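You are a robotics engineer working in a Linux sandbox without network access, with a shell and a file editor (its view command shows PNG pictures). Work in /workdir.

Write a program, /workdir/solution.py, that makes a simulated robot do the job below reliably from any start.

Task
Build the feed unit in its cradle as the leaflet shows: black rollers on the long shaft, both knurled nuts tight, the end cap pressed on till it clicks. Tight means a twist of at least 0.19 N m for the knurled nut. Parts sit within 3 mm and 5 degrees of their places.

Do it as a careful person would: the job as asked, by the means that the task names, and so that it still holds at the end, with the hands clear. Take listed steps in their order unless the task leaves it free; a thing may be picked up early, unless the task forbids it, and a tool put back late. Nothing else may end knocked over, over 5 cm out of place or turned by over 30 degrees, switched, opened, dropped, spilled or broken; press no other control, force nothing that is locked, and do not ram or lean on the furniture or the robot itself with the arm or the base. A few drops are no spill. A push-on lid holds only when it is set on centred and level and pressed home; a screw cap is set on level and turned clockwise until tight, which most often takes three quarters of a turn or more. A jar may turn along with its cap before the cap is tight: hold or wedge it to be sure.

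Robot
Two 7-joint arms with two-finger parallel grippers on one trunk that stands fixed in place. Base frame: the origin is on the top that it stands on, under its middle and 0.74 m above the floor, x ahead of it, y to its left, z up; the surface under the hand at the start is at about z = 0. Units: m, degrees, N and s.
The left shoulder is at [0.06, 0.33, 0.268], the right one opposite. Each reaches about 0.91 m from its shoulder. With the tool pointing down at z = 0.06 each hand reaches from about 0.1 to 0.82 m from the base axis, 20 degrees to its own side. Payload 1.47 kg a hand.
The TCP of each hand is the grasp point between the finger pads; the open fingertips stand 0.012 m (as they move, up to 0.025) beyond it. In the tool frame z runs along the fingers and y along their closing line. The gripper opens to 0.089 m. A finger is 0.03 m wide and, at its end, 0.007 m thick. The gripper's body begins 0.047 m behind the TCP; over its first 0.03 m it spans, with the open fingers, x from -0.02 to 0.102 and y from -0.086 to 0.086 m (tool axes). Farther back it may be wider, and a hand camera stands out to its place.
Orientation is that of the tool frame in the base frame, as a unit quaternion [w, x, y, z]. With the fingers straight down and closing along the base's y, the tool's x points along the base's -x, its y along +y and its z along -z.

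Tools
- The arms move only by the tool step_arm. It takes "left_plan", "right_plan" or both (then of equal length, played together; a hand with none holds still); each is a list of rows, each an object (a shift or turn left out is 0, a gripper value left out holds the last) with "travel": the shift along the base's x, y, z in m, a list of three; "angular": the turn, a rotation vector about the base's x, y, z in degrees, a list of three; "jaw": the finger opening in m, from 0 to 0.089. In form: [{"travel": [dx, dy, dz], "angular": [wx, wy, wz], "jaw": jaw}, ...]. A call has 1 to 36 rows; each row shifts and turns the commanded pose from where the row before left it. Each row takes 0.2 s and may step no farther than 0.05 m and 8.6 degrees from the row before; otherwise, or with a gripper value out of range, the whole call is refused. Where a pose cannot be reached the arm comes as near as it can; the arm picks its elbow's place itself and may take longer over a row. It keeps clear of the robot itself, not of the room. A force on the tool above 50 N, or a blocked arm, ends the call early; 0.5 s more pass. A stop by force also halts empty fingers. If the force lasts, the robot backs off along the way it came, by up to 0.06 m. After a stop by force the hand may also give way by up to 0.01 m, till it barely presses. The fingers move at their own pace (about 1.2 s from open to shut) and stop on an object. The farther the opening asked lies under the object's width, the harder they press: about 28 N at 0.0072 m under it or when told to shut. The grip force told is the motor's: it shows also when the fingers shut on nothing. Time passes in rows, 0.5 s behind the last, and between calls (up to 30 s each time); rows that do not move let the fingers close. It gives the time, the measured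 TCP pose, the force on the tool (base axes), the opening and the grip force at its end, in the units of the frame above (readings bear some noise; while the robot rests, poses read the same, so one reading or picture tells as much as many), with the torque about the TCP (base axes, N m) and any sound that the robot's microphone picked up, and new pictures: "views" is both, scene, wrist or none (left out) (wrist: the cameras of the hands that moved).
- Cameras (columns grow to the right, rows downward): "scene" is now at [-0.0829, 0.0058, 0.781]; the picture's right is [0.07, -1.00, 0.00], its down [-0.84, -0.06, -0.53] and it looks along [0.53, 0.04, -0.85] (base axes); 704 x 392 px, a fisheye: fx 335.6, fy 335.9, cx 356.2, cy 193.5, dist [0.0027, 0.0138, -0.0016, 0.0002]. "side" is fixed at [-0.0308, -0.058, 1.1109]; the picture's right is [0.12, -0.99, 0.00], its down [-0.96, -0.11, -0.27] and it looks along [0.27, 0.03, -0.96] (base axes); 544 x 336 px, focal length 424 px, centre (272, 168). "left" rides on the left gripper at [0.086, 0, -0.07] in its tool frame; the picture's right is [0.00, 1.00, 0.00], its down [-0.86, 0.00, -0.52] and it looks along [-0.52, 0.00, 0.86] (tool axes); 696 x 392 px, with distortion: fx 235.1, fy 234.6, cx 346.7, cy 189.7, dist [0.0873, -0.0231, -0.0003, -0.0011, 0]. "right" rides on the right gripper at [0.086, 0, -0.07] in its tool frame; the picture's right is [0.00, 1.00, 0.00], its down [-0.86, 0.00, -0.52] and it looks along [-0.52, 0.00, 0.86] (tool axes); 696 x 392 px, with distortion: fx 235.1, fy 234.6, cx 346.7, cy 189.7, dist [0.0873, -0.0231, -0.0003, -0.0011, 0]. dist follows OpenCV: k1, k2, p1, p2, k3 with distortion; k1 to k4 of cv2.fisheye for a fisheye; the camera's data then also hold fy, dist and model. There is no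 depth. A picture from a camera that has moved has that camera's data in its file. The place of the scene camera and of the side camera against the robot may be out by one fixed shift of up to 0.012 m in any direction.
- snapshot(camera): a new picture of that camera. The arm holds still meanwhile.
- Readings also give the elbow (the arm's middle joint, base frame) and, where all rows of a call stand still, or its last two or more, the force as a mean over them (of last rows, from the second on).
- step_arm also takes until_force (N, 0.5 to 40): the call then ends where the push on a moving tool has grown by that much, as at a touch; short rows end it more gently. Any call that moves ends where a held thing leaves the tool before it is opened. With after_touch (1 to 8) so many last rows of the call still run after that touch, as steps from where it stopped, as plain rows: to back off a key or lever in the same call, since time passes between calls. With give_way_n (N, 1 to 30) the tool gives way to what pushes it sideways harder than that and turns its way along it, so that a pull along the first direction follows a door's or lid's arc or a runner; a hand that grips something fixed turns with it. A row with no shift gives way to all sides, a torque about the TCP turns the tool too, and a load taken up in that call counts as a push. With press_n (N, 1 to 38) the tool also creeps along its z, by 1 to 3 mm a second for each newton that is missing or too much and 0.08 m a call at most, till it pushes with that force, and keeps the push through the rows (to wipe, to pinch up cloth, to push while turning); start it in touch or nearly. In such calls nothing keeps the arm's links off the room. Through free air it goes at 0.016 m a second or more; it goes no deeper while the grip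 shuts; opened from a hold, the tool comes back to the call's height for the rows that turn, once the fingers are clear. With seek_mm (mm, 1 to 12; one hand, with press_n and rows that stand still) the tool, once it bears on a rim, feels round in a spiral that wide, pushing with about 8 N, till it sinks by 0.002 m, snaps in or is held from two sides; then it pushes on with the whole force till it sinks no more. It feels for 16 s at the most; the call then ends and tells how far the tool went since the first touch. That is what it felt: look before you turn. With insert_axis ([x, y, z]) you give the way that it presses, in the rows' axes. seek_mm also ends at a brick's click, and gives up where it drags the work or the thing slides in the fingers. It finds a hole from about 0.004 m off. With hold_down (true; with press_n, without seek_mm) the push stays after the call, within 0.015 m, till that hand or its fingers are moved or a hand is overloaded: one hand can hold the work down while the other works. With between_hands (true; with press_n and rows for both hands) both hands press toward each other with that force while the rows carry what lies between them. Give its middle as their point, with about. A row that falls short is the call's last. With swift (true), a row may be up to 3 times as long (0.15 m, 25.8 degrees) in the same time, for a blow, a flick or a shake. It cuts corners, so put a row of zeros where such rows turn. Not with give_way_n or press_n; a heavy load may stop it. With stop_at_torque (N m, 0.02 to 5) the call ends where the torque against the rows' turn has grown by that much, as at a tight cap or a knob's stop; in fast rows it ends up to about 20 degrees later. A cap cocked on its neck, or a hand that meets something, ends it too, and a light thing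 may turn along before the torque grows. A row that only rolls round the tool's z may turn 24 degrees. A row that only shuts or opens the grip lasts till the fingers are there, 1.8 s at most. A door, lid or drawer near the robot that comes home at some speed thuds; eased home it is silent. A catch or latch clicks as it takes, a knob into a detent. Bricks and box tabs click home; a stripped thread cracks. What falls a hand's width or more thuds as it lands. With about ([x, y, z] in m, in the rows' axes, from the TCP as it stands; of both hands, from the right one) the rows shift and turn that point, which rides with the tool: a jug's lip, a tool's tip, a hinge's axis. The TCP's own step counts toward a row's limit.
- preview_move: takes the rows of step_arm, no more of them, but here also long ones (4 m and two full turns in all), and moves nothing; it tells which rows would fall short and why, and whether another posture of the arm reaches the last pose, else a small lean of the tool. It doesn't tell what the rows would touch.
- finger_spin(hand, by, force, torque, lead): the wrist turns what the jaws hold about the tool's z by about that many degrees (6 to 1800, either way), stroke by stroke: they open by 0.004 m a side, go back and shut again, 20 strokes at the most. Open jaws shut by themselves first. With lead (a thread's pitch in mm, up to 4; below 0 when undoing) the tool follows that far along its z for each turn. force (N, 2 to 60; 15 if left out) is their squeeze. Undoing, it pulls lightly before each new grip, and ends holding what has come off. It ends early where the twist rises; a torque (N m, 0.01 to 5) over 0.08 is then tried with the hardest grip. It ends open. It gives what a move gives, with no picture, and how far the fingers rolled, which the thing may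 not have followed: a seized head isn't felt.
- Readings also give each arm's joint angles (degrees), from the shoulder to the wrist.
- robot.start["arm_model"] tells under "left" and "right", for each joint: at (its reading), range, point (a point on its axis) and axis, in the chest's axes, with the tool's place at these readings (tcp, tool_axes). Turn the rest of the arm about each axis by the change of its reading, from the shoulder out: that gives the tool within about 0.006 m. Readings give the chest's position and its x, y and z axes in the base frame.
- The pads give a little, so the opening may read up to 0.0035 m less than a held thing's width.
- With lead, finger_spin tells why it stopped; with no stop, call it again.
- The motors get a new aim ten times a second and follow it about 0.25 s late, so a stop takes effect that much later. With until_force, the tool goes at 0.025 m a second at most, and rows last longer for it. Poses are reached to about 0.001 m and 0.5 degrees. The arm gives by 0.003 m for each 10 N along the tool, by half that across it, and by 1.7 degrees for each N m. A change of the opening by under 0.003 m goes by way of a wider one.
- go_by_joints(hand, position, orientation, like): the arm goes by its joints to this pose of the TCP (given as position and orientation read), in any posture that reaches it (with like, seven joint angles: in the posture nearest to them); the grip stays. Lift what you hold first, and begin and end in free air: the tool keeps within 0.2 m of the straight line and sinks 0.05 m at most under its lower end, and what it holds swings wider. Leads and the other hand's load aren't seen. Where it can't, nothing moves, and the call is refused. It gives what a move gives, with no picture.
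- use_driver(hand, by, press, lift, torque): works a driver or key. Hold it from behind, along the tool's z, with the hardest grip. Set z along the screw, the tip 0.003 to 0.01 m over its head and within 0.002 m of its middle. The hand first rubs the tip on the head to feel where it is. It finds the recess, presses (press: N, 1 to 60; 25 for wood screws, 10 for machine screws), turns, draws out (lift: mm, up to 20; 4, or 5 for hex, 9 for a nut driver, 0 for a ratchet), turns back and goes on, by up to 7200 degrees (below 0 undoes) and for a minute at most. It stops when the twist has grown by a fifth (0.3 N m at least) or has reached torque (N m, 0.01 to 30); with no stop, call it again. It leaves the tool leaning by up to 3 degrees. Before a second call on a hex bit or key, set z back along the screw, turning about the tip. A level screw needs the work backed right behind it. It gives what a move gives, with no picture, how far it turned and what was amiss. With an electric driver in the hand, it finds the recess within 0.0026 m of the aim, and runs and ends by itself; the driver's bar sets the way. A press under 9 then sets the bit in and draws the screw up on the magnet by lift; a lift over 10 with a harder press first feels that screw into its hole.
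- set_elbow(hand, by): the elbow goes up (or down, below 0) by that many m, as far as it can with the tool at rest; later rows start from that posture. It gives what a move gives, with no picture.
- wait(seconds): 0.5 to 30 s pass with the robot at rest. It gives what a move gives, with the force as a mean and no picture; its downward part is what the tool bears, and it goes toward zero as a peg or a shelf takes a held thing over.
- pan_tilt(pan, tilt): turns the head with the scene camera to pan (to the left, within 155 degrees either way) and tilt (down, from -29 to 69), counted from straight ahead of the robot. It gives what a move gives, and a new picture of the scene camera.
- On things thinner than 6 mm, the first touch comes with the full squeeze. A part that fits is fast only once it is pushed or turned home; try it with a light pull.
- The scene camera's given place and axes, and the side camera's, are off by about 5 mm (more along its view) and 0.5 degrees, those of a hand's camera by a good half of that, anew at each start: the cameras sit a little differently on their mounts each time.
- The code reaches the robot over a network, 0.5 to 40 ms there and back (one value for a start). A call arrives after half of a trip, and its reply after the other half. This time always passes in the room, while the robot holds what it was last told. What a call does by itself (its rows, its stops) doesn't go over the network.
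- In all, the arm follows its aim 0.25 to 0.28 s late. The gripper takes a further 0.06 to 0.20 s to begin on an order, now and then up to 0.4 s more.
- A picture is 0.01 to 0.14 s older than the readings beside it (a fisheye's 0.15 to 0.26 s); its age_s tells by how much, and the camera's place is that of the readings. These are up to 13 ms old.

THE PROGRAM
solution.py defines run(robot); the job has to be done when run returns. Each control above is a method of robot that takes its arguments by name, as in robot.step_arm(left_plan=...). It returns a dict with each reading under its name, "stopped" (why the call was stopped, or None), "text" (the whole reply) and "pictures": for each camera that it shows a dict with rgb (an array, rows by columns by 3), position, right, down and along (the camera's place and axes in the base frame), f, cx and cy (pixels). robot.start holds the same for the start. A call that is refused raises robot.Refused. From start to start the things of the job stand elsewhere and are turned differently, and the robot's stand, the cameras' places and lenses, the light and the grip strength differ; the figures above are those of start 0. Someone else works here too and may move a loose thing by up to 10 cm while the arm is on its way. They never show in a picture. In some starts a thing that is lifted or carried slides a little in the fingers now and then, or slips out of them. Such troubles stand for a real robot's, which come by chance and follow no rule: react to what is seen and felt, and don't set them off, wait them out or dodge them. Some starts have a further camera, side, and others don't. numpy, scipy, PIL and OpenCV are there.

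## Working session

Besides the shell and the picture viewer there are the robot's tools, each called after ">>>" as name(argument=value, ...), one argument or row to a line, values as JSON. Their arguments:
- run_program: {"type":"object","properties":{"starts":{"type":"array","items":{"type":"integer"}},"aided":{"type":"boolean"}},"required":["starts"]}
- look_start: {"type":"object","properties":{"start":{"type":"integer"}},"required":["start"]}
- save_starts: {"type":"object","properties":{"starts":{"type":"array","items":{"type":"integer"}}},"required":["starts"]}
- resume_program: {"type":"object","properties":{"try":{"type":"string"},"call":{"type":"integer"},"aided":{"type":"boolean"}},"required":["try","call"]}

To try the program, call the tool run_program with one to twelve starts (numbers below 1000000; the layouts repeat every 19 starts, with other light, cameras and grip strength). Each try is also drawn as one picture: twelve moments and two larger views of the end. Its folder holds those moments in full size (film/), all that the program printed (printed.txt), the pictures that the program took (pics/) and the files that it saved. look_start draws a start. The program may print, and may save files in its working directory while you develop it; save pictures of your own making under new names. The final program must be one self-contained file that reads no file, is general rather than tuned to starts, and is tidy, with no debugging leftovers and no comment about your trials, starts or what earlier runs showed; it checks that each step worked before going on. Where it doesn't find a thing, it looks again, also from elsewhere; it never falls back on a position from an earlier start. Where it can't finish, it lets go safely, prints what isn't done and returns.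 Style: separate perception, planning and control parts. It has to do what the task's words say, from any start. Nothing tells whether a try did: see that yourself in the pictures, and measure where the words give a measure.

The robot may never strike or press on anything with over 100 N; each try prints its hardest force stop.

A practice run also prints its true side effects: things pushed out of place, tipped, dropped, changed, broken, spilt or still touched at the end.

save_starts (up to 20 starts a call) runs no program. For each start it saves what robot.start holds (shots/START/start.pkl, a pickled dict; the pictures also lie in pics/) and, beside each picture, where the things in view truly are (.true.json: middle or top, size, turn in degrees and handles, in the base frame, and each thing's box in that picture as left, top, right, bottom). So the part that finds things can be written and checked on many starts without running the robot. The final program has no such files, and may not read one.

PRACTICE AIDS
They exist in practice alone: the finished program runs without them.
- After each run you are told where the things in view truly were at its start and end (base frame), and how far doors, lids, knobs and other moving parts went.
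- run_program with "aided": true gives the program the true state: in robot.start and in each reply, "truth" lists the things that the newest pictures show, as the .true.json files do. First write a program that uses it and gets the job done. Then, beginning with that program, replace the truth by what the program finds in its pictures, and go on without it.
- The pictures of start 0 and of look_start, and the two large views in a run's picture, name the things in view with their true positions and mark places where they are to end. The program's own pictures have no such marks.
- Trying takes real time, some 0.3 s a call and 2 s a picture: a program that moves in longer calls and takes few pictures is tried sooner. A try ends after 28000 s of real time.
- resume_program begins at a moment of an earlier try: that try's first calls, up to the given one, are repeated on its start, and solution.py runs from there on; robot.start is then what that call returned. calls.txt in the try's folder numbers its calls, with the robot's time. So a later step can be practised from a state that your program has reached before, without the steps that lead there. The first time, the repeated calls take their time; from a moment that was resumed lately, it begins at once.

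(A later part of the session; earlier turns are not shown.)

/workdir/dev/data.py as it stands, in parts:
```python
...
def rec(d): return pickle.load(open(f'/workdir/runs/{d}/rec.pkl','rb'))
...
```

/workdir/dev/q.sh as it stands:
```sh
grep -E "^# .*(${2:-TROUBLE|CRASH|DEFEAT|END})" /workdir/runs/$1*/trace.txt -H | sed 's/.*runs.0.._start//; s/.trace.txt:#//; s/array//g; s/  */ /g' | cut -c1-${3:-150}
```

```bash
cd /workdir; sh dev/q.sh 026 "DROP|TROUBLE|CRASH|DEFEAT|END" 130
```

```text
58 93 TROUBLE the white roller slipped out of the fingers
58 385 DROP spacer sleeve 4 14
58 387 TROUBLE the spacer sleeve slipped out of the fingers
58 803 DROP knurled nut 14 17
58 805 TROUBLE the knurled nut slipped out of the fingers
58 1049 TROUBLE the right hand did not get to [-0.1 -0.36 0.15] (out of reach)
58 1049 TROUBLE it is nowhere to be seen
58 1050 TROUBLE the right hand did not get to [ 0.46 -0.32 0.25] (out of reach)
58 1051 TROUBLE the right hand did not get to [ 0.33 -0.32 0.25] (out of reach)
58 1052 TROUBLE the right hand did not get to [ 0.33 -0.22 0.25] (out of reach)
58 1053 TROUBLE the right hand did not get to [ 0.26 -0.07 0.25] (out of reach)
58 1054 TROUBLE the right hand did not get to [ 0.46 -0.12 0.25] (out of reach)
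58 1055 TROUBLE the right hand did not get to [ 0.09 -0.68 0.35] (out of reach)
58 1218 TROUBLE the right hand did not get to [0.25 0.18 0.15] (out of reach)
58 1290 TROUBLE it is nowhere to be seen
58 1516 TROUBLE the right hand did not get to [-0.1 -0.36 0.15] (out of reach)
58 1517 TROUBLE the right hand did not get to [0.31 0.19 0.15] (out of reach)
58 1518 TROUBLE the right hand did not get to [0.31 0.18 0.15] (out of reach)
58 1519 TROUBLE the right hand did not get to [0.31 0.18 0.15] (out of reach)
58 1542 TROUBLE it is nowhere to be seen
58 1542 DEFEAT the knurled nut could not be fitted
58 1545 END 17 2614.1 real 3803 cpu 309
59 231 DROP short shaft 8 21
59 233 TROUBLE the short shaft slipped out of the fingers
59 326 DROP spacer sleeve 15 20
59 328 TROUBLE the spacer sleeve slipped out of the fingers
59 860 END 20 1671.0 real 3290 cpu 147
61 106 TROUBLE the white roller is no longer where it was
61 325 DROP long shaft 14 21
61 327 TROUBLE the long shaft slipped out of the fingers
61 739 TROUBLE the flanged bush slipped out of the fingers
61 887 DROP belt pulley 14 15
61 889 TROUBLE the belt pulley slipped out of the fingers
61 963 END 20 1912.8 real 3711 cpu 128
68 470 DROP white roller 10 14
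68 472 TROUBLE the white roller slipped out of the fingers
68 668 TROUBLE no hand can take it where it is
68 850 TROUBLE no hand can take it where it is
68 1034 TROUBLE no hand can take it where it is
68 1034 DEFEAT the white roller could not be fitted
68 1036 END 12 1636.8 real 2064 cpu 267
70 290 DROP long shaft 16 19
70 292 TROUBLE the long shaft slipped out of the fingers
70 510 TROUBLE the white roller is no longer where it was
70 585 DROP white roller 1 12
70 587 TROUBLE the white roller slipped out of the fingers
70 992 END 20 1735.1 real 3409 cpu 124
71 217 TROUBLE the flanged bush slipped out of the fingers
71 308 TROUBLE the right hand did not get to [ 0.32 -0.01 0.06] (stopped in row 1 (right hand): the force on the tool changed by a
71 373 TROUBLE the left hand did not get to [ 0.32 -0.01 0.06] (stopped in row 1 (left hand): the force on the tool changed by as 
71 437 TROUBLE the right hand did not get to [ 0.32 -0.01 0.06] (stopped in row 1 (right hand): the force on the tool changed by a
71 500 TROUBLE the left hand did not get to [ 0.32 -0.01 0.06] (stopped in row 1 (left hand): the force on the tool changed by as 
71 566 TROUBLE the right hand did not get to [ 0.32 -0.01 0.06] (stopped in row 1 (right hand): the force on the tool changed by a
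71 652 TROUBLE the left hand did not get to [ 0.32 -0.01 0.06] (stopped in row 1 (left hand): the force on the tool changed by as 
71 715 TROUBLE the right hand did not get to [ 0.32 -0.01 0.06] (stopped in row 1 (right hand): the force on the tool changed by a
71 782 TROUBLE the left hand did not get to [ 0.32 -0.01 0.06] (stopped in row 1 (left hand): the force on the tool changed by as 
71 787 DEFEAT the flanged bush could not be fitted
71 790 END 1 1130.7 real 1434 cpu 127
74 230 DROP flanged bush 11 15
74 232 TROUBLE the flanged bush slipped out of the fingers
74 407 TROUBLE the spacer sleeve slipped out of the fingers
74 834 TROUBLE it has come off its post
74 938 DROP belt pulley 9 17
74 940 TROUBLE the belt pulley slipped out of the fingers
74 1046 END 20 1921.9 real 3544 cpu 73
79 182 TROUBLE the flanged bush is no longer where it was
79 438 DROP white roller 16 21
79 440 TROUBLE the white roller slipped out of the fingers
79 685 DROP top plate 13 18
79 687 TROUBLE the top plate slipped out of the fingers
79 790 TROUBLE the right hand did not get to [ 0.41 -0.08 0.04] (stopped in row 1 (right hand): the force on the tool changed by a
79 853 TROUBLE the left hand did not get to [ 0.42 -0.08 0.04] (stopped in row 1 (left hand): the force on the tool changed by as 
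79 932 TROUBLE the right hand did not get to [ 0.42 -0.08 0.04] (stopped in row 1 (right hand): the force on the tool changed by a
79 992 TROUBLE the right hand did not get to [ 0.37 -0.04 0.04] (stopped in row 1 (right hand): the force on the tool changed by a
79 1061 TROUBLE the left hand did not get to [ 0.42 -0.09 0.04] (stopped in row 1 (left hand): the force on the tool changed by as
79 1120 TROUBLE the right hand did not get to [ 0.42 -0.08 0.04] (stopped in row 1 (right hand): the force on the tool changed by 
79 1187 TROUBLE the right hand did not get to [ 0.42 -0.08 0.04] (stopped in row 1 (right hand): the force on the tool changed by 
79 1249 TROUBLE the right hand did not get to [ 0.38 -0.04 0.04] (stopped in row 1 (right hand): the force on the tool changed by 
79 1255 DEFEAT the top plate could not be fitted
79 1257 END 13 2012.9 real 2451 cpu 176
81 108 TROUBLE the black roller is no longer where it was
81 336 DROP short shaft 17 19
81 338 TROUBLE the short shaft slipped out of the fingers
81 749 DROP flanged bush 5 14
81 751 TROUBLE the flanged bush slipped out of the fingers
81 1009 END 20 1868.2 real 3384 cpu 133
82 269 DROP spacer sleeve 1 25
82 271 TROUBLE the spacer sleeve slipped out of the fingers
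82 683 DROP belt pulley 17 26
82 685 TROUBLE the belt pulley slipped out of the fingers
82 795 END 20 1474.2 real 2754 cpu 54
91 258 DROP lower frame 13 14
91 260 TROUBLE the lower frame slipped out of the fingers
91 572 TROUBLE the lower frame slipped out of the fingers
91 815 TROUBLE the lower frame slipped out of the fingers
91 1146 TROUBLE the lower frame slipped out of the fingers
91 1424 TROUBLE no hand can take it where it is
91 1424 DEFEAT the lower frame could not be fitted
91 1426 END 0 2734.3 real 5140 cpu 2379
94 185 DROP lower frame 6 11
94 187 TROUBLE the lower frame slipped out of the fingers
94 578 TROUBLE the black roller is no longer where it was
94 771 DROP flanged bush 7 15
94 773 TROUBLE the flanged bush slipped out of the fingers
94 1011 END 20 1827.5 real 3114 cpu 170
```

```bash
cd /workdir; cat dev/f.sh; bash -c '. dev/f.sh; f 026_start71 200 222; echo; f 026_start71 272 312' | cut -c1-200; sh dev/q.sh 026_start71 "EXAM|TUMB|TAKE|SEEN" 190 | tail -50
```

```text
f () 
{ 
    awk -v a=$2 -v b=$3 '{n=($1=="#")?$2:$1} n>=a&&n<=b' runs/$1/trace.txt | sed 's/the force on the tool changed.*/FORCE/; s/  */ /g' | cut -c1-${4:-130};
    echo
}
201 snapshot {'camera': 'left'}
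# 201 SEEN sees_in_unit lower frame [-0.3 -0.6 0. ] 0.69 true [ 0.2 -0.5 0. 0. ]
# 201 TAKE 1 flanged bush left fit cost 0.5 [144. 76. 0.] lean 0 tilt 0 0 roll 312 312 t 295.3
203 298.4 step l 9 [143.7 74.9 149.1] [-0.2, 0.1, 1.2] 0.0277 
204 299.6 set_ l 0 {'hand': 'left', 'by': 0.02896902554823358} [143.8 75.3 148.1] [0.2, 0.3, 0.1] 0.0277 
205 303.8 step l 2 {'until_force': 6} [142.2 76.7 57.6] [0.7, 0.5, 0.1] 0.0277 
207 snapshot {'camera': 'left'}
# 207 SEEN take flanged bush [ 0.7 -0.4 0. ] 0.57 true [0.3 0. 0. 0. ]
208 305.6 step l 1 [144.6 75.2 55.1] [-0.8, -0.4, -0.2] 0.0277 
209 306.9 step l 1 {'until_force': 6} [144.7 76.8 35.8] [-0.4, -0.5, 0.8] 0.0277 
210 307.6 step l 1 [145.4 75.9 35.6] [-0.8, 0.4, 0.1] 0.0277 
211 308.4 step l 1 [145.3 74.7 35.6] [-0.1, 0.2, -0.1] 0.0277 
212 309.1 step l 1 [144.2 75. 35.8] [-0.2, 0.0, -0.7] 0.0277 
213 309.8 step l 1 [144.2 75. 35.8] [-0.1, 0.2, 0.4] 0.0277 
214 310.6 step l 1 [144.5 75.9 35.7] [-0.5, -0.1, -0.7] 0.0277 
215 311.7 step l 1 [144.5 75.8 35.7] [0.4, -0.8, 0.2] 0.0193 
217 315.6 step l 15 [323.2 -7.2 88.8] [-0.3, 0.0, -0.5] 0.012 
# 217 TROUBLE the flanged bush slipped out of the fingers
219 316.6 step l 13 [325.2 -10.3 118.8] [1.7, -1.3, 4.2] 0.0001 the held thing left the tool; the commanded pose is now the 
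221 319.6 step l 12 [320. -5.9 185.1] [-0.4, -0.6, 0.0] 0.0889 


272 snapshot {'camera': 'right'}
274 379.8 step r 14 [244.3 -76.8 249. ] [0.2, 1.3, 0.7] 0.0885 
276 snapshot {'camera': 'right'}
278 383.2 step r 9 [ 445.6 -125.3 253.6] [-0.7, 0.2, -0.1] 0.0885 
280 snapshot {'camera': 'right'}
# 280 TUMB flanged bush [(array([321., -13., 23.]), 0.47), (array([231., -26., 29.]), 0.25), (array([533., 258., 26.]), 0.2), (arr
282 419.4 step r 23 [320.3 -10.2 147.6] [-0.7, 1.3, -0.2] 0.0885 
283 422.2 step r 2 {'until_force': 6} [319.2 -9. 88.8] [-0.1, -0.1, -0.3] 0.0885 
285 snapshot {'camera': 'right'}
287 427.8 step r 20 [320.2 -18. 150.8] [0.2, 0.5, -0.1] 0.0885 
288 430.8 step r 2 {'until_force': 6} [319.4 -16.4 86.8] [0.3, 0.5, -0.2] 0.0885 
290 snapshot {'camera': 'right'}
292 436.6 step r 21 [290.5 -5.5 150.5] [-0.2, 0.3, 0.0] 0.0885 
293 437.3 step r 1 {'until_force': 6} [287.7 -8.3 149.3] [0.7, 0.1, -1.3] 0.0885 
295 snapshot {'camera': 'right'}
# 295 EXAM flanged bush [321. -13. 23.] 0.47 -> [321. -11. 25.] lean 33 score 0.50 true [ 0.7 -0.8 -0.3 34. ]
# 295 TAKE 1 flanged bush right fit cost 1.0 [218. -26. 0.] lean 0 tilt 0 0 roll 217 219 t 438.3
297 444.1 step r 13 [216.4 -26. 151.3] [0.6, -0.4, 0.2] 0.0283 
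298 448.6 step r 3 {'until_force': 6} [218.6 -26.2 54.3] [0.4, 0.0, 0.1] 0.0283 
300 snapshot {'camera': 'right'}
# 300 SEEN take flanged bush [ 0.2 -0.3 0. ] 0.61 true [ 0.4 -0.1 -0. 0. ]
301 450.9 step r 1 {'until_force': 6} [218.3 -26. 35.9] [-0.4, -0.7, 0.5] 0.0283 
302 452.0 step r 1 [218.3 -26. 35.8] [-1.2, -0.2, 0.3] 0.0203 
304 454.4 step r 9 [322.6 -9.3 90.2] [-0.4, -0.3, 0.2] 0.0203 
306 snapshot {'camera': 'right'}
# 306 SEEN fit flanged bush [-1.9 0.4 0. ] 0.26 true [-0.6 0.2 -0.4 0. ]
307 457.1 step r 1 {'until_force': 6} [321.6 -7.3 71.2] [0.1, -0.7, -0.7] 0.0203 FORCE
308 458.1 step r 1 {'until_force': 6} [322. -7.6 70.7] [-0.6, -0.5, 0.9] 0.0203 FORCE
# 308 TROUBLE the right hand did not get to [ 0.32 -0.01 0.06] (stopped in row 1 (right hand): FORCE
310 461.8 step r 14 [215.9 -26.7 62.9] [-1.1, 0.4, 1.3] 0.0203 
311 463.1 step r 1 {'until_force': 6} [218.2 -26.5 42.5] [-0.7, 0.3, -0.5] 0.0203 
312 465.3 step r 8 {'until_force': 2.8} [217.1 -25.7 35.3] [0.5, 0.2, -0.8] 0.0203 FORCE

71 82 TAKE 0 knurled nut left aside cost 1.2 [211. 284. 0.] lean 0 tilt -20 -20 roll 326 324 t 101.6
71 87 SEEN take knurled nut [ 0.6 -0.3 0. ] 0.54 true None
71 96 TAKE 0 spacer sleeve right aside cost 1.3 [ 256. -241. 0.] lean 0 tilt 8 8 roll 175 174 t 139.9
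71 106 SEEN take spacer sleeve [-0.4 -0.1 0. ] 0.61 true [-0. -0.3 0. 0. ]
71 120 TAKE 0 black roller right aside cost 0.9 [ 166. -214. 0.] lean 0 tilt 15 15 roll 173 169 t 175.1
71 126 SEEN take black roller [0.5 0.5 0. ] 0.61 true [ 0.8 -0.5 0. 0. ]
71 133 TAKE 0 flanged bush left aside cost 1.3 [109. 173. 0.] lean 0 tilt 15 15 roll 202 212 t 194.7
71 142 SEEN take flanged bush [0.3 0.2 0. ] 0.51 true [ 0.1 -0.5 -0. 0. ]
71 152 TAKE 0 lower frame left fit cost 1.1 [476. 194. 0.] lean 0 tilt 8 8 roll 299 324 t 226.6
71 161 SEEN take lower frame [ 0.6 -0.4 0. ] 0.30 true [-0.2 0. 0. 0. ]
71 169 SEEN fit lower frame [0.2 0.5 0. ] 0.23 true [ 0.2 -0.3 -2.5 1. ]
71 201 SEEN sees_in_unit lower frame [-0.3 -0.6 0. ] 0.69 true [ 0.2 -0.5 0. 0. ]
71 201 TAKE 1 flanged bush left fit cost 0.5 [144. 76. 0.] lean 0 tilt 0 0 roll 312 312 t 295.3
71 207 SEEN take flanged bush [ 0.7 -0.4 0. ] 0.57 true [0.3 0. 0. 0. ]
71 223 SEEN sees_in_unit flanged bush [ 1.7 -2.4 0. ] 0.32 true [ 0.2 -3. 6. 34. ]
71 227 SEEN sees_in_unit flanged bush [-1.2 -2. 0. ] 0.29 true [ 0.2 -3. 6. 34. ]
71 231 SEEN sees_in_unit flanged bush [ 1.5 -2.3 0. ] 0.31 true [ 0.2 -3. 6. 34. ]
71 235 SEEN sees_in_unit flanged bush [-1.7 -2.4 0. ] 0.31 true [ 0.2 -3. 6. 34. ]
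71 280 TUMB flanged bush [(([321., -13., 23.]), 0.47), (([231., -26., 29.]), 0.25), (([533., 258., 26.]), 0.2), (([218., -26., 29.]), 0.16)]
71 295 EXAM flanged bush [321. -13. 23.] 0.47 -> [321. -11. 25.] lean 33 score 0.50 true [ 0.7 -0.8 -0.3 34. ]
71 295 TAKE 1 flanged bush right fit cost 1.0 [218. -26. 0.] lean 0 tilt 0 0 roll 217 219 t 438.3
71 300 SEEN take flanged bush [ 0.2 -0.3 0. ] 0.61 true [ 0.4 -0.1 -0. 0. ]
71 306 SEEN fit flanged bush [-1.9 0.4 0. ] 0.26 true [-0.6 0.2 -0.4 0. ]
71 356 TAKE 1 flanged bush left fit cost 1.0 [537. 255. 0.] lean 0 tilt 0 0 roll 319 322 t 516.0
71 361 SEEN take flanged bush [ 0.4 -0.5 0. ] 0.61 true [-0.5 0. -0. 0. ]
71 371 SEEN fit flanged bush [2.2 0.6 0. ] 0.23 true [0.8 0.6 0.3 0. ]
71 421 TAKE 1 flanged bush right fit cost 1.7 [217. -26. 0.] lean 0 tilt 0 0 roll 247 249 t 607.6
71 426 SEEN take flanged bush [ 0.2 -4.4 0. ] 0.61 true [ 0.9 -4.2 -0. 0. ]
71 435 SEEN fit flanged bush [-0.4 0.1 0. ] 0.53 true [ 0.7 -0.4 0. 1. ]
71 486 TAKE 1 flanged bush left fit cost 1.7 [217. -26. 0.] lean 0 tilt 0 0 roll 126 122 t 697.0
71 491 SEEN take flanged bush [0.4 0.2 0. ] 0.60 true [ 0.4 -0.8 0. 0. ]
71 498 SEEN fit flanged bush [-0.4 0.3 0. ] 0.43 true [-0.8 -0.8 0.1 1. ]
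71 549 TAKE 1 flanged bush right fit cost 1.7 [217. -27. 0.] lean 1 tilt 0 0 roll 187 189 t 782.0
71 554 SEEN take flanged bush [-0.6 0.6 0. ] 0.54 true [-0.3 0.6 0. 0. ]
71 564 SEEN fit flanged bush [-0.8 -0.6 0. ] 0.51 true [0.6 0.1 0.3 0. ]
71 587 EXAM flanged bush [217. -26. 9.] 0.54 -> [217. -28. 10.] lean 1 score 0.48 true [ 0.5 -0.7 -0.7 0. ]
71 633 TAKE 1 flanged bush left fit cost 1.7 [217. -28. 0.] lean 0 tilt 0 0 roll 156 162 t 901.6
71 638 SEEN take flanged bush [0.5 0.1 0. ] 0.52 true [ 0.5 -0.7 -0. 0. ]
71 650 SEEN fit flanged bush [-0.3 0.5 0. ] 0.56 true [-0.1 -0.3 0.3 0. ]
71 701 TAKE 1 flanged bush right fit cost 1.7 [217. -29. 0.] lean 0 tilt 0 0 roll 68 69 t 992.3
71 706 SEEN take flanged bush [-1.1 3.6 0. ] 0.53 true [0.1 3.4 0. 0. ]
71 713 SEEN fit flanged bush [-0.3 0.2 0. ] 0.50 true [ 0.4 -0.9 -0.3 1. ]
71 764 TAKE 1 flanged bush left fit cost 2.0 [538. 255. 0.] lean 0 tilt 0 0 roll 319 322 t 1077.6
71 769 SEEN take flanged bush [-0.9 0.9 0. ] 0.61 true [-1.5 1.4 0. 0. ]
71 780 SEEN fit flanged bush [0.1 5.7 0. ] 0.23 true [ 0.2 -0. -0. 0. ]
```

```bash
cd /workdir/dev; cat t_sim.py data.py; cd ..; sh dev/q.sh 026_start68 "EXAM|TUMB" 190 | tail; sh dev/q.sh 026_start58 "EXAM|TUMB" 220 | tail -32; ls runs/026_start58 runs/026_start58/film
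```

```text
from t_plan import *
def builder(T):
    cr=[t for t in T if t.kind is CRADLE][0]
    b=Builder.__new__(Builder); b.arms=mkarms(); b.handy={}; b.bench=Bench(cr); kinds={st.kind for st in STEPS}
    b.bench.fixtures=[t for t in T if t.kind not in kinds]; b.bench.loose=[t for t in T if t.kind in kinds]
    for st in STEPS:
        seat=b.bench.in_place(st); m=[t for t in b.bench.loose if t.kind is st.kind and np.linalg.norm(t.place-seat.place)<1e-4]
        if not m: break
        b.bench.loose.remove(m[0]); b.bench.built.append(seat)
    return b
def play(b,upto=20,verbose=False):
    out=[]
    for st in STEPS[len(b.bench.built):upto]:
        for k in range(12):
            try: p=b.next_plan(st)
            except Trouble as e: out.append(f'NOPLAN {st.kind.name} {e}'); break
            for a in b.arms: a.parked=a is not p.arm
            b.bench.loose.remove(p.thing); held=in_tool(p.thing,p.start); n=from_tool(held,p.goal); s=just_above(p.start); sh=p.arm.shoulder
            g=raised(p.goal,p.goal.place[2]+(st.entry+.03-release_height(st))*p.fits); O=Obstacles(b.bench.things); t0=time.time()
            P=carrying_path(s,roll_of(s,sh),g,held,p.width,sh,O); t1=time.time()-t0; D=low_path([s,*swing(s,roll_of(s,sh),g,sh,CARRYING_ROW)],held,p.width,sh,O)
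            H=lambda P:round(1000*max(from_tool(held,q).extent()[0] for q in P))
            h=f' h{H(D)}/{len(D)}>{H(P)}/{len(P)} {t1:.0f}s' if len(P)!=len(D) or p.thing.kind in (FRAME,LONG_SHAFT,SHORT_SHAFT) else ''
            p.arm.roll=roll_of(p.goal,sh)
            if p.fits:
                if p.cost>1.6 or tilt(p.start) or h or verbose: out.append(show(p)+h+';')
                break
            if n.lean<0.65*n.kind.tips_at or n.kind.reversible and 180-n.lean<.65*n.kind.tips_at: n=Thing(n.kind,at_height(n.middle,0),turn_z(n.yaw))
            b.bench.loose.append(at_rest(n)); out.append('['+show(p)+h+']')
        b.bench.built.append(b.bench.in_place(st))
    return ' '.join(out)
if __name__=='__main__':
    for a in sys.argv[1:]:
        t0=time.time()
        if a.isdigit(): o=play(builder(world(int(a))[0]))
        else:
            d,n=a.split(':'); r=[r for r in rec(d) if r['who']=='exam' and r['n']<=int(n)][-1]
            b=builder([thing(t) for t in r['things']]+[at_rest(thing(r['seen']))]); o=play(b,len(b.bench.built)+1,True)
        print(a,'t%.0f'%(time.time()-t0),o,flush=True)
import pickle,glob,json,numpy as np
from PIL import Image
np.set_printoptions(precision=2,suppress=True,linewidth=170)
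def survey(s): return pickle.load(open(glob.glob(f'/workdir/runs/00[789]_start{s+19}/log.pkl')[0],'rb'))[1:]
def log(n): return pickle.load(open(glob.glob(f'/workdir/runs/{n:03d}_start*/log.pkl')[0],'rb'))
def truth(s):
    th={}
    for f in glob.glob(f'/workdir/shots/{s}/pics/*.true.json'):
        for t in json.load(open(f))['things']: th[(t['name'],tuple(t['centre']))]=t
    return list(th.values())
def cradle_xy(s):
    t=[t for t in truth(s) if t['name']=='long drive shaft'][0]['centre']; return np.array([t[0]-0.07,t[1]-0.299,0])
def drop(s): return pickle.load(open(f'/workdir/runs/011_start{s}/drop.pkl','rb'))
def pic(d,n):
    f=glob.glob(f'/workdir/runs/{d}/pics/{n:03d}_*.png')[0]; j=json.load(open(f[:-3]+'json')); j['rgb']=np.array(Image.open(f).convert('RGB')); return j
def rec(d): return pickle.load(open(f'/workdir/runs/{d}/rec.pkl','rb'))
def view(d,n,eye=None,axes=None,earlier=None):
    import sol
    v=sol.View(pic(d,n))
    if eye is not None: v.eye,v.axes=eye,axes
    if earlier: v.earlier=view(d,earlier)
    return v
def thing(t):
    import sol
    N={k.name:k for k in vars(sol).values() if isinstance(k,(sol.Round,sol.Slab))}; N[None]=None
    return sol.Thing(N[t[0]],*t[1:])
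def draw(v,things,centre=None,size=(696,392),scale=1):
    import sol,cv2
    c=np.array([348,196.]) if centre is None else v.project(centre)
    im=cv2.resize(cv2.getRectSubPix(v.rgb.astype(np.uint8),size,tuple(map(float,c))),None,fx=scale,fy=scale,interpolation=cv2.INTER_CUBIC)
    for t,col in zip(things,[(255,255,0),(0,255,0),(255,0,255)]):
        for p in (v.project(sol.in_base(t,sol.outline(t,v))[0])-c+np.array(size)/2)*scale-0.5: cv2.circle(im,(int(round(p[0])),int(round(p[1]))),0,col,-1)
    return im
def show(tiles,cols):
    import cv2
    tiles=list(tiles)+[tiles[0]*0]*(-len(tiles)%cols)
    cv2.imwrite('/workdir/pics/m.png',np.vstack([np.hstack(tiles[i:i+cols]) for i in range(0,len(tiles),cols)])[...,::-1])
import functools
@functools.lru_cache(None)
def picmap(d):
    ns=[int(l.split()[0]) for l in open(f'/workdir/runs/{d}/trace.txt') if ' snapshot ' in l]
    fs=sorted((f for f in glob.glob(f'/workdir/runs/{d}/pics/*.png') if '/000_' not in f),key=lambda f:int(f.split('/')[-1].split('_')[0]))
    return dict(zip(ns,fs))
def pic(d,n):
    f=picmap(d)[n]; j=json.load(open(f[:-3]+'json')); j['rgb']=np.array(Image.open(f).convert('RGB')); return j
68 776 EXAM white roller [ 668. -414. 15.] 0.10 -> [ 683. -403. 18.] lean 108 score 0.02 true [-359.5 363.1 32.4 0. ]
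68 831 TUMB white roller [(([ 64., -448., 16.]), 0.27), (([ -14., -394., 8.]), 0.14), (([ 27., -30., 14.]), 0.13), (([444., 384., 29.]), 0.13)]
68 850 EXAM white roller [ 64. -448. 16.] 0.27 -> [ 63. -448. 15.] lean 90 score 0.30 true [-0.2 0.3 -0.5 90. ]
68 897 TUMB white roller [(([536., -4., 20.]), 0.16), (([184., -63., 23.]), 0.14), (([ 610., -413., 14.]), 0.11), (([441., 16., 13.]), 0.1)]
68 912 EXAM white roller [536. -4. 20.] 0.16 -> [535. -5. 21.] lean 135 score 0.06 true [-212.4 -4. 29.1 0. ]
68 927 EXAM white roller [184. -63. 23.] 0.14 -> [182. -62. 23.] lean 117 score 0.04 true [140.6 22.2 27.4 0. ]
68 945 EXAM white roller [ 610. -413. 14.] 0.11 -> [ 625. -420. 20.] lean 117 score 0.02 true [-302.3 379.9 30.3 0. ]
68 961 EXAM white roller [441. 16. 13.] 0.10 -> [447. 19. 16.] lean 101 score 0.06 true [-123.8 -27.7 34.1 0. ]
68 1015 TUMB white roller [(([ 63., -449., 16.]), 0.28), (([ -17., -394., 5.]), 0.14), (([444., 384., 28.]), 0.13), (([187., -64., 25.]), 0.13)]
68 1034 EXAM white roller [ 63. -449. 16.] 0.28 -> [ 63. -448. 15.] lean 88 score 0.33 true [-0.1 0.4 -0.5 90. ]
58 873 TUMB knurled nut [(([352., -65., 14.]), 0.18), (([291., -79., 31.]), 0.15), (([291., 39., 17.]), 0.13), (([354., -36., 25.]), 0.12)]
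58 890 EXAM knurled nut [352. -65. 14.] 0.18 -> [354. -55. 27.] lean 44 score 0.09 true None
58 905 EXAM knurled nut [291. -79. 31.] 0.15 -> [290. -89. 19.] lean 89 score 0.10 true [38.7 25.2 92.8 0. ]
58 920 EXAM knurled nut [291. 39. 17.] 0.13 -> [292. 36. 15.] lean 76 score 0.12 true [30.5 -0.6 97. 0. ]
58 935 EXAM knurled nut [354. -36. 25.] 0.12 -> [350. -39. 33.] lean 86 score 0.08 true None
58 988 TUMB knurled nut [(([446., 392., 12.]), 0.17), (([311., 135., 14.]), 0.15), (([356., 2., 13.]), 0.14), (([ 6., -404., 16.]), 0.14)]
58 1003 EXAM knurled nut [446. 392. 12.] 0.17 -> [443. 392. 10.] lean 162 score 0.07 true [-120.7 -356.6 102.1 0. ]
58 1018 EXAM knurled nut [311. 135. 14.] 0.15 -> [310. 137. 14.] lean 79 score 0.14 true None
58 1033 EXAM knurled nut [356. 2. 13.] 0.14 -> [355. 0. 9.] lean 39 score 0.07 true [-33.2 34.6 102.8 0. ]
58 1049 EXAM knurled nut [ 6. -404. 16.] 0.14 -> [ 21. -399. 13.] lean 107 score 0.07 true [307.8 335.4 99.1 0. ]
58 1090 EXAM knurled nut [ 89. 377. 7.] 0.29 -> [101. 367. 9.] lean 53 score 0.09 true [ 221.3 -331.7 102.5 0. ]
58 1090 TUMB knurled nut [(([291., 36., 17.]), 0.16), (([338., -33., 20.]), 0.14), (([291., -41., 13.]), 0.14), (([387., 289., 23.]), 0.13)]
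58 1107 EXAM knurled nut [291. 36. 17.] 0.16 -> [293. 35. 12.] lean 77 score 0.12 true [ 29.4 0.4 100.4 0. ]
58 1122 EXAM knurled nut [338. -33. 20.] 0.14 -> [343. -39. 26.] lean 119 score 0.08 true None
58 1137 EXAM knurled nut [291. -41. 13.] 0.14 -> [291. -56. 14.] lean 103 score 0.08 true [37.9 -8.3 98.3 0. ]
58 1153 EXAM knurled nut [387. 289. 23.] 0.13 -> [393. 286. 29.] lean 97 score 0.12 true [ -70.8 -251.3 83.1 0. ]
58 1206 TUMB knurled nut [(([248., 185., 16.]), 0.16), (([ 71., 384., 15.]), 0.16), (([448., 393., 12.]), 0.16), (([253., 135., 13.]), 0.15)]
58 1239 EXAM knurled nut [248. 185. 16.] 0.16 -> [251. 186. 12.] lean 27 score 0.12 true [ 70.6 -151. 99.8 0. ]
58 1254 EXAM knurled nut [ 71. 384. 15.] 0.16 -> [ 69. 383. 12.] lean 86 score 0.12 true None
58 1272 EXAM knurled nut [448. 393. 12.] 0.16 -> [442. 389. 9.] lean 174 score 0.07 true [-120.1 -354.4 102.6 0. ]
58 1290 EXAM knurled nut [253. 135. 13.] 0.15 -> [254. 137. 16.] lean 136 score 0.13 true [ 68.1 -101.8 96.5 0. ]
58 1348 EXAM knurled nut [ 89. 378. 7.] 0.34 -> [102. 367. 13.] lean 88 score 0.10 true [ 220.3 -331.7 99. 0. ]
58 1348 TUMB knurled nut [(([354., -64., 10.]), 0.19), (([290., 40., 17.]), 0.15), (([288., -80., 32.]), 0.14), (([354., -36., 25.]), 0.13)]
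58 1365 EXAM knurled nut [354. -64. 10.] 0.19 -> [366. -79. 17.] lean 43 score 0.08 true None
58 1380 EXAM knurled nut [290. 40. 17.] 0.15 -> [292. 36. 15.] lean 75 score 0.12 true [30.4 -0.7 97.5 0. ]
58 1395 EXAM knurled nut [288. -80. 32.] 0.14 -> [300. -96. 44.] lean 88 score 0.12 true [28.9 31.6 68. 0. ]
58 1410 EXAM knurled nut [354. -36. 25.] 0.13 -> [357. -38. 29.] lean 43 score 0.07 true None
58 1463 TUMB knurled nut [(([444., 389., 8.]), 0.19), (([ 73., 383., 16.]), 0.16), (([ 8., -404., 14.]), 0.14), (([310., 184., 13.]), 0.14)]
58 1478 EXAM knurled nut [444. 389. 8.] 0.19 -> [441. 392. 10.] lean 167 score 0.08 true [-119.2 -356.6 101.7 0. ]
58 1497 EXAM knurled nut [ 73. 383. 16.] 0.16 -> [ 69. 384. 13.] lean 87 score 0.12 true None
58 1516 EXAM knurled nut [ 8. -404. 14.] 0.14 -> [ 21. -397. 14.] lean 59 score 0.09 true None
58 1542 EXAM knurled nut [310. 184. 13.] 0.14 -> [302. 191. 13.] lean 112 score 0.13 true [ 19.7 -156.4 98.7 0. ]
runs/026_start58:
calls.txt
film
film.png
joints.pkl
pics
printed.txt
rec.pkl
solution.py
trace.txt

runs/026_start58/film:
00_0s.png
01_50s.png
02_116s.png
03_240s.png
04_374s.png
05_571s.png
06_790s.png
07_986s.png
08_1301s.png
09_1779s.png
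10_2187s.png
11_2614s.png
```

```bash
cd /workdir; bash -c '. dev/f.sh; f 026_start58 785 812; f 026_start58 1045 1060 260' ; sh dev/q.sh 026_start58 "SEEN.*nut" 150; cd dev; python - <<'E'
from data import *
R=rec('026_start58')
S=set()
for r in R:
    if r['who']=='tumb':
        for t in r['truth']:
            if 'nut' in t['name']: S.add((r['n'],tuple(t['centre']),t.get('tilt')))
print(sorted(S))
E
```

```text
785 1204.7 fing r 0 {'hand': 'right', 'by': 1080, 'lead': 1.25, 'torque': 0.28} [322.5 34.7 135.7] [0.0, -0.5, 0.3] 0.0383 1000.0
786 1266.1 fing r 0 {'hand': 'right', 'by': 1080, 'lead': 1.25, 'torque': 0.28} [322.6 34.9 131.8] [-0.4, -0.1, -0.3] 0.0394 900.0
787 1300.9 fing r 0 {'hand': 'right', 'by': 1080, 'lead': 1.25, 'torque': 0.28} [322. 34.5 130.9] [-0.2, 0.6, -0.4] 0.0386 the twi
788 1302.4 step r 1 [322.3 34.3 157.1] [-0.3, -0.7, 0.4] 0.0386 
789 1303.5 step r 1 [322.3 34.3 157.1] [0.5, -0.2, -0.5] 0.0173 
790 1307.0 step r 17 {'until_force': 6} [321.4 34.9 144.5] [-0.5, -0.4, -0.5] 0.0173 FORCE
# 790 DOWN [321.4 34.9 144.5] True
791 1307.7 step r 1 [323.2 33.2 157.6] [0.2, 0.8, 0.1] 0.0173 
# 791 TAKE 17 knurled nut right fit cost 0.5 [368. 132. 0.] lean 0 tilt 0 0 roll 194 197 t 1307.7
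793 1311.4 step r 11 [367. 132.5 149.3] [-0.3, 0.2, 0.2] 0.0345 
794 1315.9 step r 3 {'until_force': 6} [367.1 131.5 49.2] [0.4, -0.5, 1.0] 0.0345 
796 snapshot {'camera': 'right'}
# 796 SEEN take knurled nut [-1. 0.7 0. ] 0.43 true [-45.5 -97. 105. 0. ]
797 1317.6 step r 1 [366.7 133.1 50.9] [0.1, 0.0, 0.0] 0.0345 
798 1319.1 step r 1 {'until_force': 6} [366.6 131.6 29.4] [0.1, 0.3, 0.6] 0.0345 
799 1319.8 step r 1 [367.4 133.3 28.4] [-0.4, 0.4, 0.2] 0.0345 
800 1320.5 step r 1 [366.3 133.5 26.9] [0.4, 0.3, 0.2] 0.0345 
801 1321.4 step r 1 [366.5 132.3 28.2] [0.4, -0.3, -1.1] 0.0345 
802 1322.5 step r 1 [366.9 132.1 28.1] [-0.2, 0.1, -0.4] 0.0259 
# 803 DROP knurled nut 14 17
805 1327.8 step r 1 [320.8 -86.2 174.8] [-0.1, 0.6, 0.3] 0.0002 
# 805 TROUBLE the knurled nut slipped out of the fingers
807 1330.0 step r 8 [322.6 -84. 189.7] [0.2, 0.0, -0.8] 0.0889 
809 snapshot {'camera': 'right'}
# 809 SEEN sees_in_unit knurled nut [1.1 0.8 0. ] 0.09 true [ -0.1 120.1 -7.5 0. ]
811 1333.2 step r 8 [322.9 -85.5 190. ] [0.1, 0.6, -0.8] 0.0889 

1045 1740.9 step r 17 [ 92.5 -678.9 348.9] [0.0, -0.4, -0.1] 0.0889 
1046 1742.2 set_ r 0 {'hand': 'right', 'by': 0.04000175364579468} [ 92.1 -678.8 348.6] [-0.3, 0.3, -0.4] 0.0889 
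1048 1751.5 step r 36 [ -87.7 -298.5 218.7] [0.3, 1.0, -0.2] 0.0889 
# 1049 PREVIEW right hand would fall short: row 1, 2, 3, 4 (row 1: the arm would meet the robot's body; short by 0.024 m and 1.0 degrees; no clear posture reaches the last pose from here; it does with the tool turne
# 1049 TROUBLE the right hand did not get to [-0.1 -0.36 0.15] (out of reach)
# 1049 EXAM knurled nut [ 6. -404. 16.] 0.14 -> [ 21. -399. 13.] lean 107 score 0.07 true [307.8 335.4 99.1 0. ]
# 1049 TROUBLE it is nowhere to be seen
# 1049 SEARCH ['knurled nut']
# 1050 PREVIEW right hand would fall short: row 3, 4, 5, 6, 7, 8, 9, 10, 11, 12, 13, 14, 15, 16, 17, 18, 19, 20, 21, 22, 23, 24, 25, 26, 27 (row 3: the arm would meet the robot's body; short by 0.01 m and 1.0 degree
# 1050 TROUBLE the right hand did not get to [ 0.46 -0.32 0.25] (out of reach)
# 1051 PREVIEW right hand would fall short: row 3, 4, 5, 6, 7, 8, 9, 10, 11, 12, 13, 14, 15, 16, 17 (row 3: the arm would meet the robot's body; short by 0.049 m and 5.0 degrees; another posture of the arm reaches t
# 1051 TROUBLE the right hand did not get to [ 0.33 -0.32 0.25] (out of reach)
# 1052 PREVIEW right hand would fall short: row 3, 4, 5, 6, 7, 8, 9, 10, 11, 12, 13, 14, 15, 16, 17, 18 (row 3: the arm would meet the robot's body; short by 0.041 m and 2.0 degrees; another posture of the arm reach
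# 1052 TROUBLE the right hand did not get to [ 0.33 -0.22 0.25] (out of reach)
# 1053 PREVIEW right hand would fall short: row 3, 4, 5, 6, 7, 8, 9, 10, 11, 12, 13, 14, 15, 16 (row 3: the arm would meet the robot's body; short by 0.037 m and 8.0 degrees; another posture of the arm reaches the l
# 1053 TROUBLE the right hand did not get to [ 0.26 -0.07 0.25] (out of reach)
# 1054 PREVIEW right hand would fall short: row 3, 4, 5, 6, 7, 8, 9, 10, 11, 12, 13, 14, 15, 16, 17, 18, 19, 20, 21, 22, 23, 24, 25, 26 (row 3: the arm would meet the robot's body; short by 0.026 m and 5.0 degrees; 
# 1054 TROUBLE the right hand did not get to [ 0.46 -0.12 0.25] (out of reach)
# 1055 PREVIEW right hand would fall short: row 2 (row 2: the arm would meet the robot's body; short by 0.017 m and 0.0 degrees; another posture of the arm reaches the last pose)
# 1055 TROUBLE the right hand did not get to [ 0.09 -0.68 0.35] (out of reach)
1056 1753.5 step r 3 [ -87.7 -298.5 242.9] [-0.7, -0.2, 0.8] 0.0889 
1057 1758.3 go_b r 0 {'hand': 'right', 'position': [0.09050450996168034, -0.678768144332111, 0.35], 'like': [-85, -15, 0, 115, 0, 80, 0], 'orientation': [0.0, 0.737277336810124, -0.6755902076156602, 0.0]} [ 90.9 -678.4 350.3] [0.0, -0.3, 0.0] 0.0889 
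1059 1762.8 step l 19 [456.6 275.9 252.7] [-0.3, -0.2, 0.7] 0.0887 

58 195 SEEN take knurled nut [-0.5 0.5 0. ] 0.60 true [0. 0.8 0. 0. ]
58 590 SEEN take knurled nut [0.1 0.6 0. ] 0.51 true [-0.2 0.6 0. 0. ]
58 770 SEEN take knurled nut [-1. 0.2 0. ] 0.43 true [ 0.5 -0.6 0. 0. ]
58 778 SEEN fit knurled nut [-0.2 0.9 0. ] 0.40 true [0.6 0.3 0.2 0. ]
58 796 SEEN take knurled nut [-1. 0.7 0. ] 0.43 true [-45.5 -97. 105. 0. ]
58 809 SEEN sees_in_unit knurled nut [1.1 0.8 0. ] 0.09 true [ -0.1 120.1 -7.5 0. ]
58 813 SEEN sees_in_unit knurled nut [1.4 1.6 0. ] 0.12 true [ -0.1 120.1 -7.5 0. ]
58 817 SEEN sees_in_unit knurled nut [-2.2 -1.9 0. ] 0.10 true [ -0.1 120.1 -7.5 0. ]
[(873, (0.322, 0.035, 0.112), 0), (873, (0.329, -0.064, 0.112), 0), (988, (0.322, 0.035, 0.112), 0), (988, (0.329, -0.064, 0.112), 0), (1090, (0.322, 0.035, 0.112), 0), (1090, (0.329, -0.064, 0.112), 0), (1206, (0.322, 0.035, 0.112), 0), (1206, (0.329, -0.064, 0.112), 0), (1348, (0.322, 0.035, 0.112), 0), (1348, (0.329, -0.064, 0.112), 0), (1463, (0.322, 0.035, 0.112), 0), (1463, (0.329, -0.064, 0.112), 0)]
```

View /workdir/runs/026_start58/film.png

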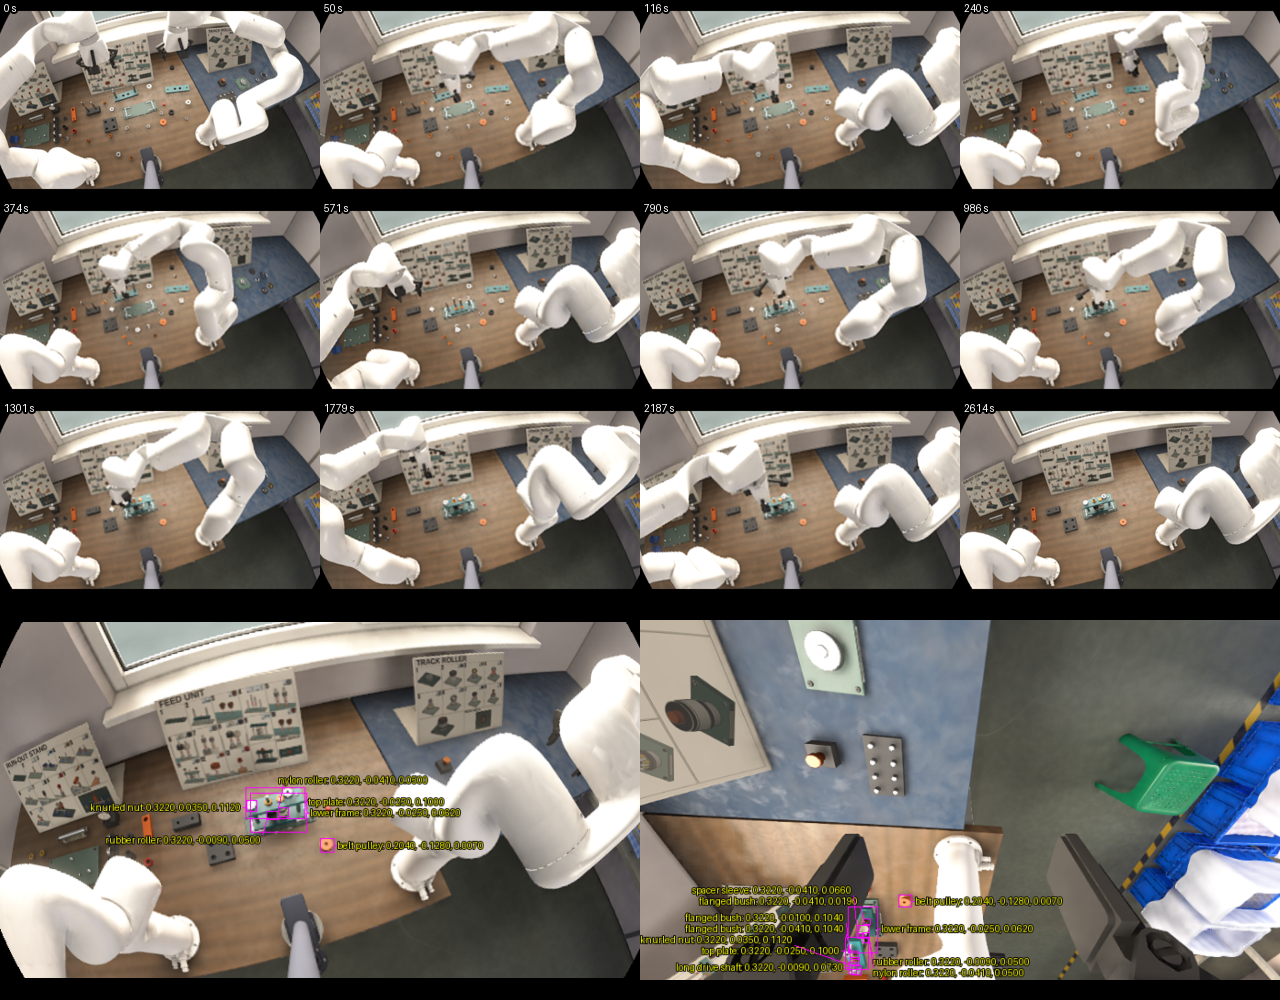

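```bash
cd /workdir/dev; ls; cat t_rec.py | head -50
```

```text
ba.py
base0.py
build.sh
cam.py
data.py
dims.py
ed.py
f.sh
feat.py
feat2.py
g.py
g2.py
g3.py
h.py
m0.npy
mk.sh
mont.py
plotw.py
q.sh
sol.py
src
src_015
src_021
src_022
src_024
src_026
t1.py
t_c2.py
t_cal.py
t_col.py
t_col2.py
t_fall.py
t_fit.py
t_hold.py
t_j.py
t_plan.py
t_prev.py
t_rec.py
t_res.py
t_seat.py
t_show.py
t_sim.py
t_slab.py
t_slip.py
t_st.py
t_stat.py
t_survey.py
t_sv.py
t_tiles.py
t_unit.py
t_wr.py
world0.pkl
world1.pkl
world10.pkl
world11.pkl
world12.pkl
world13.pkl
world14.pkl
world15.pkl
world16.pkl
world17.pkl
world18.pkl
world2.pkl
world3.pkl
world4.pkl
world5.pkl
world6.pkl
world7.pkl
world8.pkl
world9.pkl
x1.py
x2.py
x3.py
x4.py
x5.py
from sol import *
from data import *
import sys,time
np.set_printoptions(precision=1)
what=sys.argv[1]
for d in sys.argv[2:]:
    d,*ns=d.split(':')
    for r in rec(d):
        if r['who']!=what or ns and str(r['n']) not in ns: continue
        V=[view(d,*v) for v in r['views']]; T=[thing(t) for t in r['things']]; t0=time.time()
        if what=='exam':
            g=thing(r['thing']); f=examine(g,V,resting_heights(T,g.kind)); tr=r['true']
            print(d,r['n'],g.kind.name[:6],f.middle*1000,'lean %.0f %.2f'%(f.lean,f.score),None if tr is None else ((thing(r['seen']).middle-f.middle)*1000+tr[:3],tr[3]),'t%.0f'%(time.time()-t0))
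        else:
            k=thing((r['kind'],UP)).kind; cr=[t for t in T if t.kind is CRADLE][0]
            F=find_tumbled(k,V,cr.place,Bench.SPREAD,resting_heights(T,k))
            print(d,r['n'],k.name[:6],*[f'{np.round(f.middle*1000)} {f.score:.2f}' for f in F[:4]],'t%.0f'%(time.time()-t0))
```

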